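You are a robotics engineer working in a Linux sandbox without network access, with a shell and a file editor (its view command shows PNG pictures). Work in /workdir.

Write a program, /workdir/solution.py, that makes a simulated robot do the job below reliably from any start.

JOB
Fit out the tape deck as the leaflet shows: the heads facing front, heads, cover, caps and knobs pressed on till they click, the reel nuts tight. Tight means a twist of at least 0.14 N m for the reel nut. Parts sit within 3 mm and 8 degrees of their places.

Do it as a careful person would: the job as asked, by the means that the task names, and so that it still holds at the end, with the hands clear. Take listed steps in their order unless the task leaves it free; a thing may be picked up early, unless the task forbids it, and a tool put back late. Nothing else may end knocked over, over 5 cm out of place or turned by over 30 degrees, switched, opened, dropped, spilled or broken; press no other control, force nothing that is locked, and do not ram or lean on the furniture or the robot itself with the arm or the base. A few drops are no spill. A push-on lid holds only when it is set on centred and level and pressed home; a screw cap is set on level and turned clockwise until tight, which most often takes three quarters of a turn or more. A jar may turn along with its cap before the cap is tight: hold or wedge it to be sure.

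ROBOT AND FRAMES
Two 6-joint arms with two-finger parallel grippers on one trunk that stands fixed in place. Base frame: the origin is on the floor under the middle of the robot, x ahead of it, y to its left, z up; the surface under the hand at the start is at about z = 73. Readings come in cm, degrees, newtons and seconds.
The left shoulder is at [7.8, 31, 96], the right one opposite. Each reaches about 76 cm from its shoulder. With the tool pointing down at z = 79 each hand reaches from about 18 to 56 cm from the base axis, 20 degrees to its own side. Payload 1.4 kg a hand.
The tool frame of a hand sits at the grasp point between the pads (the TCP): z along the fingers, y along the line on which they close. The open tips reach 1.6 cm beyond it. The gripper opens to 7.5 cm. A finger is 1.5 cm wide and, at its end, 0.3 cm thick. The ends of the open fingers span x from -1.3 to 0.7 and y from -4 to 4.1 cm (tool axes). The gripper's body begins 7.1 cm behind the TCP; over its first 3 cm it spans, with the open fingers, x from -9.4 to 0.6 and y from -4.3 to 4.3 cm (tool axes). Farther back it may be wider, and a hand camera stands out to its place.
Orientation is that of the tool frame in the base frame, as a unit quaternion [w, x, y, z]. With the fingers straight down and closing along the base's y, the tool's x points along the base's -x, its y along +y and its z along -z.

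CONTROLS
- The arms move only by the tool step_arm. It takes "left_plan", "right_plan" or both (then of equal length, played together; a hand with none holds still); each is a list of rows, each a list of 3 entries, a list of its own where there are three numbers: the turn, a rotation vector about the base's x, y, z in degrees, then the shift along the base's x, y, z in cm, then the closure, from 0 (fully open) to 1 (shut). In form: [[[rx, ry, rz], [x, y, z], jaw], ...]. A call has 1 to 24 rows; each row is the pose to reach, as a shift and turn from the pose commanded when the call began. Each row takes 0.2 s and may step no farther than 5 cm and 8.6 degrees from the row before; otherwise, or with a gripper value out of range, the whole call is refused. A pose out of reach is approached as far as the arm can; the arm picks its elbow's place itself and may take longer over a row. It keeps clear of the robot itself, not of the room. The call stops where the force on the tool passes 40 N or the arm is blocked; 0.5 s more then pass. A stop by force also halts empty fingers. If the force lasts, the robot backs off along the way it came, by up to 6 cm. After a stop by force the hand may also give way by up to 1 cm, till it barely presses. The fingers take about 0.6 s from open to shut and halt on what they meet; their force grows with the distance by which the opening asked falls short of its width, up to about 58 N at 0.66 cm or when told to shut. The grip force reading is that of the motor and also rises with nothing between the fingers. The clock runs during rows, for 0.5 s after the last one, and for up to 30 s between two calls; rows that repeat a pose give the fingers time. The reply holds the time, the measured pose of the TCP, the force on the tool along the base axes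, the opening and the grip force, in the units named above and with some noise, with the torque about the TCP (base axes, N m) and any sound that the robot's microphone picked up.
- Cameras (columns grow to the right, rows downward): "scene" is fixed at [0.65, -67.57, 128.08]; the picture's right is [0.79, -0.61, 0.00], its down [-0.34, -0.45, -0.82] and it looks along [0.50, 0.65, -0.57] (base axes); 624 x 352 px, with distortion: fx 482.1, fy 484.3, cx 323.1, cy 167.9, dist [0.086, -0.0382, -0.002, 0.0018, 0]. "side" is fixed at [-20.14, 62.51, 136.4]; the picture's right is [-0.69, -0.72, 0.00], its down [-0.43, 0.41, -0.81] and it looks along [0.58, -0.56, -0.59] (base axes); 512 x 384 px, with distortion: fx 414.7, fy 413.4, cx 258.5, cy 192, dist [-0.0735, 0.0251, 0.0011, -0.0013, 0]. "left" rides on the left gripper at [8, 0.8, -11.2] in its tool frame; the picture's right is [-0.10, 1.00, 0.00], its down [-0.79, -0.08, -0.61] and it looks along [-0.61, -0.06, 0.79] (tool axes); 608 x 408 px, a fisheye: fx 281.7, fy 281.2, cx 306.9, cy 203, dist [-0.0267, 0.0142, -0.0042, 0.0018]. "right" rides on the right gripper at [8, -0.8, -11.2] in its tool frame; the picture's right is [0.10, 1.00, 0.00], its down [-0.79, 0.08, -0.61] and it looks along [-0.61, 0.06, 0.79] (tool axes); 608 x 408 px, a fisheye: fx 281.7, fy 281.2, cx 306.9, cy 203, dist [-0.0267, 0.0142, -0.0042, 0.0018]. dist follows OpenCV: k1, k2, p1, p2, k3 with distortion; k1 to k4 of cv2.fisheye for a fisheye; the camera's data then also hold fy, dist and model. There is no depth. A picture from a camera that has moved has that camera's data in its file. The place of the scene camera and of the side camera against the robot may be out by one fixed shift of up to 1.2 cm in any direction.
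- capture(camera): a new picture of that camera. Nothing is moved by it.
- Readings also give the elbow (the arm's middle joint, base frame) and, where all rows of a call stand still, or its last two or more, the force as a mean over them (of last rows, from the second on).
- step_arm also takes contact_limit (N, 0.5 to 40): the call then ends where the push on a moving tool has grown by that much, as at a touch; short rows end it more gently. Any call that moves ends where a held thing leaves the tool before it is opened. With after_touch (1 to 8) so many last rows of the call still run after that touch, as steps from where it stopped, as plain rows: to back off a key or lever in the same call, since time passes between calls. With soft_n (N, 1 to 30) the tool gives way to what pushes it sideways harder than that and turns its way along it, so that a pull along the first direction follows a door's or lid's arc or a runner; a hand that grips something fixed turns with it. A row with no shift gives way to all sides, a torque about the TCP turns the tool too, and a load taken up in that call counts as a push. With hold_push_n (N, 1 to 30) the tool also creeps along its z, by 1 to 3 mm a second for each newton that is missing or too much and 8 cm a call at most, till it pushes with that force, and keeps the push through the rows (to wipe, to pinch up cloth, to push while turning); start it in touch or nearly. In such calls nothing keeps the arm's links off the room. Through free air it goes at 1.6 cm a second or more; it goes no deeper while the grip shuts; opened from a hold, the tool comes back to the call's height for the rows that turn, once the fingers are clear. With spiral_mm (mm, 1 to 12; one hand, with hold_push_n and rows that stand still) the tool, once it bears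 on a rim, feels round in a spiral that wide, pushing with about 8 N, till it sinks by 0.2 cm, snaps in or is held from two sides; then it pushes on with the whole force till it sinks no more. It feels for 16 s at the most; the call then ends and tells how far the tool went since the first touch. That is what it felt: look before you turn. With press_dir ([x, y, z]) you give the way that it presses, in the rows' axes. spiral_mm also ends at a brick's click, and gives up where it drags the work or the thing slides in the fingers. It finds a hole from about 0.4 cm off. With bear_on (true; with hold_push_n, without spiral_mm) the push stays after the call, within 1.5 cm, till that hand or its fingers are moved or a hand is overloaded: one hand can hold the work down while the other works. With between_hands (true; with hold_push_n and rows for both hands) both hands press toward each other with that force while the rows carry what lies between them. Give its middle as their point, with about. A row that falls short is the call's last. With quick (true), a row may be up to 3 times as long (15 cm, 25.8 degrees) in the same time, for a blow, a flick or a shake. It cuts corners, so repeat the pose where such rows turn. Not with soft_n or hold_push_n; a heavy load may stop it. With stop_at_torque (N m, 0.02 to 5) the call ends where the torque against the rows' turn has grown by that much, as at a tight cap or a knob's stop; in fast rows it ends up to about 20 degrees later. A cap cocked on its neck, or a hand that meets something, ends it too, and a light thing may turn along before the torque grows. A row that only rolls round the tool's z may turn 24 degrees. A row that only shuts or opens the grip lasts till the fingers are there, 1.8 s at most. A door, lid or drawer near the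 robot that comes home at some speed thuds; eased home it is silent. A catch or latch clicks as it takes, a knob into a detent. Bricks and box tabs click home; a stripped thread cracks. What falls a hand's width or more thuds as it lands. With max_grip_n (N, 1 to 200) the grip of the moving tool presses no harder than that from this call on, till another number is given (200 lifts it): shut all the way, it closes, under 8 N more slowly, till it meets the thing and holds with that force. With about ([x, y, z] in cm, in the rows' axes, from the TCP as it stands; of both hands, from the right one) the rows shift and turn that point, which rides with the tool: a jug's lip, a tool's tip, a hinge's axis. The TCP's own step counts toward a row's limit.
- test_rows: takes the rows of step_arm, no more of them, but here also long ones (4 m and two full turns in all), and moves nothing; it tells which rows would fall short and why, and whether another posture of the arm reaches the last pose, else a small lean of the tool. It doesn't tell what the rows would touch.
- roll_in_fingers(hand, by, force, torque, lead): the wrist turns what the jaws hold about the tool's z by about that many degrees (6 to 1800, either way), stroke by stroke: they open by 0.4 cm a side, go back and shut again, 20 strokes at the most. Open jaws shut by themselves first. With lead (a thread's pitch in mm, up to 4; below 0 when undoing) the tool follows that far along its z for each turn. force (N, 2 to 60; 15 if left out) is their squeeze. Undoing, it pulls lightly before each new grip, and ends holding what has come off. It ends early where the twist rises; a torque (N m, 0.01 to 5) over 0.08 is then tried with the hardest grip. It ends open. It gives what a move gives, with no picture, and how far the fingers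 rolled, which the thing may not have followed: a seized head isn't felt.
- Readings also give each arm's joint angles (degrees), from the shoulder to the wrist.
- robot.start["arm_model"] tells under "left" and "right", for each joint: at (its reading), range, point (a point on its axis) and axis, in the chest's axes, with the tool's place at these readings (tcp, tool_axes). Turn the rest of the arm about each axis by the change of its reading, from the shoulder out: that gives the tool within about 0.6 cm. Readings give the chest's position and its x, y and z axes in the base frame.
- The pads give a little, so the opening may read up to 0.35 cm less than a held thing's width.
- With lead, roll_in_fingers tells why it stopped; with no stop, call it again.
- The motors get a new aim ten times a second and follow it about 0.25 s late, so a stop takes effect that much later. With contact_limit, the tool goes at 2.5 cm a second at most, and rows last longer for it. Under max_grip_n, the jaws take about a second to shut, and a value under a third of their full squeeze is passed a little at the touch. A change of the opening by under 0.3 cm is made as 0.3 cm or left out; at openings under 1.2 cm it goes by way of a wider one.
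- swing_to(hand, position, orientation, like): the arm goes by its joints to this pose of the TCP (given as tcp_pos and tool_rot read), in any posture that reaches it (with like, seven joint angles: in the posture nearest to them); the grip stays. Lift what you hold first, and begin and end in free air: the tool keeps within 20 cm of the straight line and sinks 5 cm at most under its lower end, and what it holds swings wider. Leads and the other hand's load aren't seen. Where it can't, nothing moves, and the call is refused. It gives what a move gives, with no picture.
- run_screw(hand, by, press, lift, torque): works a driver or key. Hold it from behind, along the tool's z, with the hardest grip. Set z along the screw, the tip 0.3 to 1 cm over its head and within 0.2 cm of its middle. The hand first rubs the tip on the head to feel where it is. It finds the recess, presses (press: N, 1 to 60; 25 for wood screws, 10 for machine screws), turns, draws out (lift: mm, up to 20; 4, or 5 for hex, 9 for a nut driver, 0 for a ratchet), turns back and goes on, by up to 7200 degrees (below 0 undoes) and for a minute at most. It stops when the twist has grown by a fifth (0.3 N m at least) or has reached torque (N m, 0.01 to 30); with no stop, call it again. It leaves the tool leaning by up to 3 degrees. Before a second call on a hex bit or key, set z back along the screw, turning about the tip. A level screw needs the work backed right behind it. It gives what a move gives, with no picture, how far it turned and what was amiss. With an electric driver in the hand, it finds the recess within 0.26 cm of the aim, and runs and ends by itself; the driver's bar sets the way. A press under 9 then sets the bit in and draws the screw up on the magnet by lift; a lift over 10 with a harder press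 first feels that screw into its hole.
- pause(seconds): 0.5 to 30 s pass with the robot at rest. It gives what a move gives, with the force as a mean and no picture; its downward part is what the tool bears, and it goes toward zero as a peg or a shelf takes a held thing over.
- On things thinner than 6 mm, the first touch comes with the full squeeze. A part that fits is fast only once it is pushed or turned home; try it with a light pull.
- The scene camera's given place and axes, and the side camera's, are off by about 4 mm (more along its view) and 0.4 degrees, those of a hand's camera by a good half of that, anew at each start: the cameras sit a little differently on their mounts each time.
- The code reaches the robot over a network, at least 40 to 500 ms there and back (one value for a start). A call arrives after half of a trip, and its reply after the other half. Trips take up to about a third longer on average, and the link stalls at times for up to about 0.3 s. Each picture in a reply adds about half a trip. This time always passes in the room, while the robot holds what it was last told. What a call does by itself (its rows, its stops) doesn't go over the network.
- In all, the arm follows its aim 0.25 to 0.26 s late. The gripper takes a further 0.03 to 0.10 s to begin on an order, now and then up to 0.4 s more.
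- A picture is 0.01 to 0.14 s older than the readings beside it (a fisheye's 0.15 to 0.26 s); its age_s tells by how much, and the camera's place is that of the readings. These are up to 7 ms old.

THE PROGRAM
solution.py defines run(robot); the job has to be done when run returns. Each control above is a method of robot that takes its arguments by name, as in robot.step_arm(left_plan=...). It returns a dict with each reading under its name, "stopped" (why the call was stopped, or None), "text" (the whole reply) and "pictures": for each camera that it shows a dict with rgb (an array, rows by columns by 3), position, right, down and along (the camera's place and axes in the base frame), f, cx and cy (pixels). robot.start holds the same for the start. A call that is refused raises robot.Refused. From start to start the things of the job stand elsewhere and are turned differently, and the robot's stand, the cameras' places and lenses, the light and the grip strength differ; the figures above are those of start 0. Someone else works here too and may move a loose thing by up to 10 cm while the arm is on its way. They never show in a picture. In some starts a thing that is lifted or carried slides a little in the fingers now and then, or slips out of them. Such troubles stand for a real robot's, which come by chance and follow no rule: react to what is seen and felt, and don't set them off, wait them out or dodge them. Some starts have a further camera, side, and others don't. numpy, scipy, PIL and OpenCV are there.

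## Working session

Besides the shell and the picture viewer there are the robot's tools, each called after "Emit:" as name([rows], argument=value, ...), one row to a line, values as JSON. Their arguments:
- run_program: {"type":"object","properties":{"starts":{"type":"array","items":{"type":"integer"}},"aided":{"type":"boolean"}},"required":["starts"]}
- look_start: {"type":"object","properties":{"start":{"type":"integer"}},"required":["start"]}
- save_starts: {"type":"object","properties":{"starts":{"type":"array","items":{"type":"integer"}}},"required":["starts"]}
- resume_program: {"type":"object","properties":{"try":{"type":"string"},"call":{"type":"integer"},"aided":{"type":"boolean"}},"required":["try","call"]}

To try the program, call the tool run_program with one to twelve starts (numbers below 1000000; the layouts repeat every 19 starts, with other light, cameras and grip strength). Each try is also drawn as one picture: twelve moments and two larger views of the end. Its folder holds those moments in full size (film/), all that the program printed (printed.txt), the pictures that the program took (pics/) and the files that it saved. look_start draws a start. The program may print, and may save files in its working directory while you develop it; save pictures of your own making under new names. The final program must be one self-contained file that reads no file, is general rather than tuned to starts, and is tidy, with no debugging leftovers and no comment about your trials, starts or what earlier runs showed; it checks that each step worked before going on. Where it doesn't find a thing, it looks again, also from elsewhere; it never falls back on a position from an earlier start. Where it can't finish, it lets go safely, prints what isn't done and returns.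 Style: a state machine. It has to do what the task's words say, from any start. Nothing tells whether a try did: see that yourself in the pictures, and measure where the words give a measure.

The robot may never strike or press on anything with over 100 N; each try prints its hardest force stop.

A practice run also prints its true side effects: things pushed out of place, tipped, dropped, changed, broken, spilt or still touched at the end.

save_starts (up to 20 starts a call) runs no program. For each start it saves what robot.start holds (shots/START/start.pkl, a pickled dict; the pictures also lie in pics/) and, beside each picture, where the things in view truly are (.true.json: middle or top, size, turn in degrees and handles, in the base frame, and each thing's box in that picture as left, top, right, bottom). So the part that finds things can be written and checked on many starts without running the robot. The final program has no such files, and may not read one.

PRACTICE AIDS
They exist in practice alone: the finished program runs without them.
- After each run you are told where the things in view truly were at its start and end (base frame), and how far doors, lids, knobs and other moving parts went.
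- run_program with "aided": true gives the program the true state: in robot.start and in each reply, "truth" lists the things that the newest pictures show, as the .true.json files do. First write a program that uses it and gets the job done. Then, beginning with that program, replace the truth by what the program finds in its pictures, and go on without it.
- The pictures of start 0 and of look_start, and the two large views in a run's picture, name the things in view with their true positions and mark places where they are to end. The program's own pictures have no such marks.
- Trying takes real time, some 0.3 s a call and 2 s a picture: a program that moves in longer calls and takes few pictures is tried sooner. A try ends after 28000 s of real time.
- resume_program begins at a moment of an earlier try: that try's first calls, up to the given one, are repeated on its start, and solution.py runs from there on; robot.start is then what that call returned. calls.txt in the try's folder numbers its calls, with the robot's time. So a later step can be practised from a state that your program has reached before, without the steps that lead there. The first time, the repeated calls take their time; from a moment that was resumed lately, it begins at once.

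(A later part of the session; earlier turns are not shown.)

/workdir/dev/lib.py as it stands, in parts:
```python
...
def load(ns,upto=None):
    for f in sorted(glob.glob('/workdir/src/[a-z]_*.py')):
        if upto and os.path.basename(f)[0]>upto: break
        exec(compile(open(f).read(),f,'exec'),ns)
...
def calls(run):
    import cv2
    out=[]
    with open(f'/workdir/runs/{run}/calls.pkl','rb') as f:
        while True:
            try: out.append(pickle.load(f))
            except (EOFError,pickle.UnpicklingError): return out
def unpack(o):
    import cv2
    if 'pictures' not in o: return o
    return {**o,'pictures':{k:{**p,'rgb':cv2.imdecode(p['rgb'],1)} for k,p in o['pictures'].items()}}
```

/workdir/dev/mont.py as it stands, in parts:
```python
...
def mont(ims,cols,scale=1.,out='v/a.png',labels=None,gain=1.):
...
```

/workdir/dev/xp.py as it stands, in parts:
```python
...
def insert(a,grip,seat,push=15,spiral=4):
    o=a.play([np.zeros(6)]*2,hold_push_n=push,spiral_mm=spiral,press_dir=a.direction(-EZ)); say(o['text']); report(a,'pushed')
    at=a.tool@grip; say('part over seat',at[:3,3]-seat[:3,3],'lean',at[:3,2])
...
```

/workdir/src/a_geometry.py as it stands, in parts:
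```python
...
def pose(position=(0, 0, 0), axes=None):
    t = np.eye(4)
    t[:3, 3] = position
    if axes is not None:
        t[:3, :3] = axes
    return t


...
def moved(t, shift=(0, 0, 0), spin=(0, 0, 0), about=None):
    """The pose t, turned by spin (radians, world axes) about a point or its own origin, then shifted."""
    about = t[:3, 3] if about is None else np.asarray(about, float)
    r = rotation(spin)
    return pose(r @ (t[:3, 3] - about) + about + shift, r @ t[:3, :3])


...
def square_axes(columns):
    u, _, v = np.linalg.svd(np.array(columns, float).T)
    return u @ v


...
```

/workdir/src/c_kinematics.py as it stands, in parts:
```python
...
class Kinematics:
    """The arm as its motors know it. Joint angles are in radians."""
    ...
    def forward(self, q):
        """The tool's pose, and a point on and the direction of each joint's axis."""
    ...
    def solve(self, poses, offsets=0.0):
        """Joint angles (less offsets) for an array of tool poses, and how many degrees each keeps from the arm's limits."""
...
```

```bash
cd /workdir; cat dev/fric3.py; timeout 100 python dev/fric3.py 2>&1 | tail -40; python - <<'E'
import sys; sys.path.insert(0,'dev')
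from lib import *
c=calls('011_start38'); print(c[24][0],c[24][1]); print(c[24][2]['text'])
E
```

```text
import sys; sys.path.insert(0,'/workdir/dev')
from lib import *; load(globals(),'g')
np.set_printoptions(suppress=True,precision=2,linewidth=200)
def toolp(o,side):
    q=o[side+'_tool_rot']; return pose(o[side+'_tcp_pos'],Rotation.from_quat(q[1:]+q[:1]).as_matrix())
def series(run,side):
    c=calls(run); st=c[0][2]; K=Kinematics(st['arm_model'][side],pose(st['chest position'],square_axes(st['chest axes'])))
    cmd=toolp(st,side); out=[]
    for name,kw,o in c[1:]:
        if name!='step_arm' or side+'_plan' not in kw: continue
        r=kw[side+'_plan'][-1]; cmd=moved(cmd,r[1],np.radians(r[0]))
        out.append((np.degrees(K.solve(cmd)[0][0]),np.degrees(K.solve(toolp(o,side))[0][0]),cmd,toolp(o,side),len(kw[side+'_plan']),np.array(o[side+'_joint angles'])[JOINTS]))
    return out
if __name__=='__main__':
    s=series('009_start0','right')
    for k in range(14,52):
        qc,qm,cmd,m,n,qr=s[k]; print(n,'dcmd',qc-s[k-1][0],'dq',qm-s[k-1][1],'lag',qc-qm,'err',(m-cmd)[:3,3])
9 dcmd [-39.24 -54.1   92.93 -43.17 -11.81 -34.26] dq [-39.02 -53.16  92.51 -43.08 -11.18 -33.72] lag [-0.09 -0.57  0.42  0.11 -0.44 -0.36] err [ 0.2  -0.04 -0.15]
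1 dcmd [ 0.77 -1.33  0.89  0.42 -0.2   0.31] dq [ 0.55 -1.21  0.77  0.5  -0.45  0.14] lag [ 0.13 -0.69  0.54  0.02 -0.19 -0.19] err [ 0.23 -0.12 -0.16]
1 dcmd [-0.1  -0.23  0.53 -0.3  -0.13 -0.  ] dq [-0.03 -0.19  0.17  0.02 -0.01 -0.03] lag [ 0.05 -0.73  0.9  -0.3  -0.31 -0.16] err [ 0.29 -0.11 -0.04]
1 dcmd [-0.49  0.3   0.22  0.03 -0.52  2.56] dq [-0.36 -0.06  0.66 -0.11 -0.53  2.09] lag [-0.08 -0.37  0.46 -0.16 -0.3   0.31] err [ 0.16 -0.06 -0.02]
1 dcmd [-0.05 -0.31  0.51 -0.13 -0.1  -0.24] dq [-0.04 -0.32  0.77 -0.14  0.17  0.01] lag [-0.08 -0.37  0.2  -0.14 -0.57  0.06] err [ 0.01 -0.12 -0.15]
1 dcmd [ 0.62 -0.38  0.22 -0.12  0.18  0.96] dq [ 0.46 -0.45  0.15  0.    0.01  0.59] lag [ 0.08 -0.3   0.27 -0.26 -0.4   0.42] err [ 0.02 -0.2  -0.08]
1 dcmd [0. 0. 0. 0. 0. 0.] dq [ 0.   -0.01  0.04 -0.03  0.    0.  ] lag [ 0.08 -0.29  0.23 -0.24 -0.4   0.42] err [ 0.01 -0.2  -0.09]
1 dcmd [ 0.27  0.59  0.73 -1.45  0.57  0.6 ] dq [-0.01 -0.07  1.19 -1.36 -0.1   0.37] lag [ 0.36  0.37 -0.23 -0.32  0.26  0.65] err [-0.19 -0.2   0.1 ]
1 dcmd [-0.05  0.27 -0.13  0.05 -0.15 -0.07] dq [ 0.1   0.17 -0.03 -0.27  0.01  0.11] lag [ 0.21  0.47 -0.33 -0.    0.1   0.46] err [-0.11 -0.14  0.13]
1 dcmd [ 0.15 -0.4   0.82 -0.64 -0.17  0.03] dq [ 0.27  0.    0.28 -0.19 -0.01  0.26] lag [ 0.09  0.07  0.21 -0.45 -0.07  0.23] err [-0.04 -0.1   0.11]
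1 dcmd [-0.56 -3.42  4.45 -2.12 -0.06  0.61] dq [-0.4  -3.06  4.09 -1.73 -0.01  0.37] lag [-0.07 -0.3   0.57 -0.84 -0.11  0.46] err [-0.05 -0.02  0.03]
4 dcmd [ 25.35  -7.     8.19 -15.15  14.34  26.85] dq [ 24.85  -7.03   8.61 -15.83  13.65  26.6 ] lag [ 0.43 -0.26  0.15 -0.17  0.58  0.71] err [ 0.06 -0.16 -0.11]
1 dcmd [ 1.89  2.6  -2.65  1.19  1.22  1.16] dq [ 1.73  2.53 -2.42  0.62  0.98  1.37] lag [ 0.59 -0.2  -0.07  0.4   0.81  0.5 ] err [ 0.16 -0.13 -0.11]
1 dcmd [-0.41 -0.28  0.31  0.11 -0.24 -0.38] dq [-0.2  -0.21  0.28 -0.08 -0.04  0.05] lag [ 0.38 -0.27 -0.04  0.59  0.62  0.07] err [ 0.19  0.02 -0.1 ]
1 dcmd [-0.36 -2.79  2.23  0.1  -0.32 -0.22] dq [ 0.   -2.64  2.05  0.55  0.24 -0.07] lag [ 0.01 -0.42  0.14  0.15  0.05 -0.08] err [ 0.08  0.05 -0.15]
1 dcmd [ 0.47  0.66 -1.    0.24  0.05 -0.1 ] dq [ 0.36  0.09 -0.73  0.12 -0.02 -0.17] lag [ 0.12  0.15 -0.13  0.27  0.13 -0.02] err [ 0.06 -0.01  0.06]
1 dcmd [ 0.24 -0.36  0.36  0.12  0.26  0.19] dq [ 0.28 -0.    0.21  0.09  0.17  0.15] lag [ 0.08 -0.22  0.02  0.3   0.22  0.03] err [ 0.09  0.06 -0.07]
1 dcmd [0. 0. 0. 0. 0. 0.] dq [ 0.    0.01  0.01 -0.02  0.    0.  ] lag [ 0.08 -0.22  0.01  0.32  0.22  0.03] err [ 0.09  0.06 -0.08]
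1 dcmd [ 1.48 -1.16 -1.38  1.85  1.73  2.47] dq [ 1.47 -0.85 -1.21  1.48  1.56  2.01] lag [ 0.09 -0.54 -0.16  0.7   0.39  0.48] err [ 0.1   0.08 -0.31]
1 dcmd [-1.83  3.47 -2.04 -1.9  -1.53 -2.21] dq [-1.57  2.8  -1.93 -1.07 -1.06 -1.15] lag [-0.16  0.13 -0.27 -0.14 -0.09 -0.59] err [-0.22  0.03 -0.09]
1 dcmd [-0.54 -0.22 -0.52  1.15 -0.48 -1.25] dq [-0.34  0.02 -0.52  0.46  0.02 -1.2 ] lag [-0.36 -0.11 -0.26  0.55 -0.58 -0.64] err [ 0.    0.14 -0.12]
1 dcmd [-0.17 -0.35  0.37 -0.12 -0.13 -0.03] dq [-0.44 -0.21 -0.    0.22 -0.45 -0.18] lag [-0.09 -0.25  0.11  0.21 -0.26 -0.49] err [ 0.1   0.07 -0.06]
2 dcmd [-1.62 -1.8   6.04 -2.88  6.57 11.2 ] dq [-1.47 -1.51  5.58 -2.17  6.27 10.58] lag [-0.24 -0.53  0.57 -0.49  0.04  0.13] err [ 0.01  0.17 -0.09]
1 dcmd [-0.15  0.84  1.62 -3.29  0.49 -0.52] dq [-0.21  0.43  2.37 -3.97  0.38 -0.1 ] lag [-0.18 -0.13 -0.18  0.19  0.16 -0.28] err [-0.11  0.15 -0.15]
1 dcmd [-0.51 -2.4   0.8   1.44 -0.4  -0.68] dq [-0.29 -2.03  0.46  1.07  0.03 -0.24] lag [-0.41 -0.49  0.15  0.56 -0.26 -0.72] err [ 0.15  0.33 -0.1 ]
1 dcmd [ 1.38  0.58 -1.85  2.8   1.65  1.31] dq [ 0.93  0.13 -1.53  2.83  1.05  0.56] lag [ 0.04 -0.04 -0.16  0.52  0.34  0.03] err [ 0.07  0.11 -0.04]
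1 dcmd [-0.12 -0.37  0.56 -0.39 -0.15 -0.06] dq [-0.05 -0.1   0.06  0.03 -0.03 -0.04] lag [-0.03 -0.31  0.34  0.11  0.21  0.01] err [0.15 0.16 0.02]
1 dcmd [ 1.63  1.38 -1.08  0.32  0.88  0.56] dq [ 1.65  0.9  -0.3   0.11  0.88  0.4 ] lag [-0.05  0.17 -0.44  0.31  0.21  0.16] err [-0.13  0.02 -0.1 ]
1 dcmd [0. 0. 0. 0. 0. 0.] dq [-0.04 -0.04  0.02 -0.03 -0.12 -0.01] lag [-0.01  0.21 -0.46  0.35  0.33  0.17] err [-0.13  0.03 -0.09]
1 dcmd [ 2.85  3.2  -4.28  1.84  2.01  2.27] dq [ 2.98  3.23 -4.39  1.8   2.16  2.44] lag [-0.14  0.19 -0.35  0.39  0.19 -0.  ] err [-0.09  0.12 -0.03]
1 dcmd [ 0.03  0.13  0.29 -0.47  0.04  0.15] dq [-0.    0.21 -0.03 -0.04 -0.06  0.04] lag [-0.11  0.12 -0.04 -0.04  0.28  0.11] err [-0.09  0.12  0.03]
1 dcmd [ 0.12  0.1  -0.2  -0.04 -0.06 -0.17] dq [ 0.11  0.12 -0.15 -0.05  0.1   0.07] lag [-0.11  0.1  -0.09 -0.03  0.12 -0.13] err [-0.09  0.08  0.  ]
1 dcmd [ 0.05 -0.22  0.21  0.1   0.16  0.02] dq [-0.01 -0.08  0.04  0.03 -0.01 -0.01] lag [-0.04 -0.04  0.08  0.04  0.29 -0.1 ] err [0.   0.14 0.01]
4 dcmd [-10.19  12.85 -21.77  25.39  -3.09  20.85] dq [-10.21  12.78 -21.61  25.22  -2.55  20.62] lag [-0.03  0.02 -0.07  0.21 -0.25  0.14] err [ 0.06 -0.04 -0.  ]
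1 dcmd [-0.21  3.63 -6.64  4.57 -0.17 -2.31] dq [-0.12  3.14 -5.98  4.21 -0.07 -1.64] lag [-0.11  0.52 -0.73  0.58 -0.35 -0.54] err [-0.06 -0.01  0.03]
1 dcmd [-0.04  0.11 -0.17  0.17  0.03 -0.  ] dq [-0.08  0.07 -0.   -0.08 -0.02 -0.08] lag [-0.08  0.56 -0.9   0.83 -0.3  -0.47] err [-0.03 -0.02 -0.01]
1 dcmd [ 0.51 -0.1   0.92 -0.93  0.33  0.53] dq [ 0.26  0.48 -0.22  0.2   0.06  0.05] lag [ 0.17 -0.02  0.25 -0.3  -0.03  0.01] err [ 0.04 -0.12  0.09]
1 dcmd [-0.01 -0.24  0.51 -0.37 -0.03 -0.16] dq [ 0.05 -0.05  0.12 -0.06  0.01  0.05] lag [ 0.11 -0.2   0.64 -0.61 -0.06 -0.2 ] err [ 0.09 -0.06  0.14]
step_arm {'left_plan': [[[0.0, 0.0, 0.0], [0.0, 0.0, 0.0], 1.0], [[0.0, 0.0, 0.0], [0.0, 0.0, 0.0], 1.0]], 'hold_push_n': 25, 'spiral_mm': 5, 'press_dir': [-0.0045, -0.0089, -1.0]}
time: 45.5
left_tcp_pos: [38.87, 4.24, 83.18]
left_tool_rot: [0.143, -0.034, 0.989, 0.011]
left_ft_force: [6.0, -2.1, 7.0]
left_mean force: [-0.71, 0.91, 9.63]
left_wrist_torque: [0.1, -0.14, -0.01]
left_gripper_width: 1.92
left_grip_force: 24.0
left_joint angles: [38.8, 34.4, 0.0, 93.1, 40.6, 101.6, 41.5]
left_elbow: [19.19, 19.39, 117.79]
right_tcp_pos: [26.84, -38.13, 96.99]
right_tool_rot: [-0.005, -0.009, 1.0, 0.0]
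right_ft_force: [0.6, 0.6, 0.2]
right_mean force: [0.01, -0.01, 0.07]
right_wrist_torque: [0.02, 0.04, -0.01]
right_gripper_width: 7.5
right_grip_force: 0.1
right_joint angles: [-17.6, -1.0, 0.0, 108.0, 73.5, 90.2, -18.7]
right_elbow: [7.51, -30.5, 122.39]
left joints allow a turn about the tool's z of: [170.0, -70.0]
the left tool went since the first touch: [-0.14, -0.18, -0.06]
chest position: [-0.01, 0.02, 96.0]
chest axes: [[1.0, 0.0, 0.0001], [0.0, 1.0, 0.0], [-0.0001, 0.0, 1.0]]
```

```bash
cd /workdir; cat > dev/stiff.py <<'E'
import sys; sys.path.insert(0,'/workdir/dev')
from lib import *; load(globals(),'g')
np.set_printoptions(suppress=True,precision=2,linewidth=200)
def toolp(o,side):
    q=o[side+'_tool_rot']; return pose(o[side+'_tcp_pos'],Rotation.from_quat(q[1:]+q[:1]).as_matrix())
def series(run,side):
    c=calls(run); st=c[0][2]; K=Kinematics(st['arm_model'][side],pose(st['chest position'],square_axes(st['chest axes'])))
    cmd=toolp(st,side); out=[]
    for name,kw,o in c[1:]:
        if name!='step_arm' or side+'_plan' not in kw: continue
        if o['stopped'] or 'hold_push_n' in kw or 'reach' in o['text']: break
        r=kw[side+'_plan'][-1]; cmd=moved(cmd,r[1],np.radians(r[0]))
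        q=K.solve(toolp(o,side))[0][0]; t,p,a=K.forward(q)
        J=np.vstack([np.cross(a,t[:3,3]-p).T/100,a.T])
        out.append((K.solve(cmd)[0][0]-q,J.T@np.r_[o[side+'_ft_force'],o[side+'_wrist_torque']],J))
    return out
if __name__=='__main__':
  for run,side in (('009_start0','right'),('009_start38','right'),('009_start38','left'),('010_start0','right'),('011_start38','left')):
    s=series(run,side)
    if len(s)<5: continue
    L=np.array([x[0] for x in s]); T=np.array([x[1] for x in s])
    k=-(L*T).sum(0)/(L*L).sum(0); print(run,side,len(s),'k Nm/rad',k,'corr',np.array([np.corrcoef(L[:,j],T[:,j])[0,1] for j in range(6)]),'lag sd',np.degrees(L.std(0)))
    J=s[-1][2]; C=J@np.diag(1/k)@J.T; print(C[:3,:3]*1000,'mm/N')
E
python dev/stiff.py
```

```text
009_start0 right 82 k Nm/rad [ 13.19   9.82   7.48 -18.6   -1.12   7.2 ] corr [-0.11 -0.19 -0.13  0.25  0.04 -0.38] lag sd [0.16 0.56 0.9  0.54 0.28 0.33]
[[ -1.65   8.31   4.87]
 [  8.31 -15.05  -0.75]
 [  4.87  -0.75  11.83]] mm/N
009_start38 left 82 k Nm/rad [-16.48 -23.9   76.22 -71.83   4.02   3.5 ] corr [ 0.09  0.18 -0.34  0.34 -0.18 -0.17] lag sd [0.08 0.32 0.39 0.3  0.24 0.23]
[[-0.33  0.18  0.31]
 [ 0.18  1.38 -1.38]
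 [ 0.31 -1.38 -3.04]] mm/N
010_start0 right 13 k Nm/rad [ 12.28 -24.29  64.87 -55.28  -6.98   3.28] corr [-0.17  0.2  -0.58  0.45  0.28 -0.31] lag sd [0.14 0.27 0.51 0.32 0.16 0.4 ]
[[ 4.87 -6.1  -0.7 ]
 [-6.1   7.11 -0.65]
 [-0.7  -0.65 -6.35]] mm/N
011_start38 left 12 k Nm/rad [ 28.06  21.52  46.96 -20.45  -3.65   3.58] corr [ 0.02 -0.15 -0.3   0.34  0.17 -0.27] lag sd [0.06 0.22 0.31 0.29 0.2  0.25]
[[-0.4  -0.85  3.24]
 [-0.85 -0.38 -2.25]
 [ 3.24 -2.25  8.68]] mm/N
```

```bash
cd /workdir; cat dev/zoom2.py; python - <<'E'
import sys; sys.path.insert(0,'dev')
from lib import *; load(globals(),'g'); from mont import mont
ims=[]
for run in ('011_start19','011_start0'):
    c=calls(run)
    idx=[k for k,x in enumerate(c) if x[0]=='capture']; print(idx)
    for k in idx[7:10]:
        p=list(unpack(c[k][2])['pictures'].values())[0]; ims.append(p['rgb'][::-1,::-1,::-1])
mont(ims,3)
E
```

```text
from zoom import *
VS=pickle.load(open('dev/views0.pkl','rb'))
D=pose((44.4,7.7,78.9),turn(EZ,-90))
items=[([8.5,5,2.4],3),([-14,-4.5,1.8],3),([9.2,-5.9,1.6],3),([-9.2,-10,1],2),([4.5,-5.2,.8],3),([-29,-10.5,-3.8],3),([-20.5,-10.5,-3.8],3),([35.5,8,-2],7),([39,-7,-3.5],7)]
ims=[];lab=[]
for c,h in items:
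    c=apply(D,c); L=[]
    for side,p,T in VS:
        cam=Cam(p); cam.p=T[:3,3]; cam.R=T[:3,:3]; u=cam.proj(c)
        if np.hypot(u[0]-304,u[1]-204)<280 and 10<u[1]<395 and (u[1]<150 or abs(u[0]-304)>170 or (abs(u[0]-304)<50 and u[1]<290)): d=c-cam.p; L.append((np.linalg.norm(d)/np.hypot(*unit(d)[:2]),p,T))
    L.sort(key=lambda x:x[0])
    for _,p,T in (L*7)[:7]:
        a,b=crop(p,T,c,h,240); ims.append(a); lab.append(b)
mont(ims[:35],7,1,'v/a.png',lab);mont(ims[35:],7,1,'v/b.png',lab[35:])
[2, 3, 6, 7, 10, 12, 18, 23, 27, 29, 31, 39, 42, 44, 48, 52, 55, 57, 66, 71, 75, 77, 79, 81, 83, 85]
[2, 3, 6, 7, 10, 12, 18, 20, 24, 26, 28, 36, 38, 40, 44, 48, 51, 53, 59, 62, 66, 73, 78, 83, 88, 93, 98, 103, 108, 113]
```

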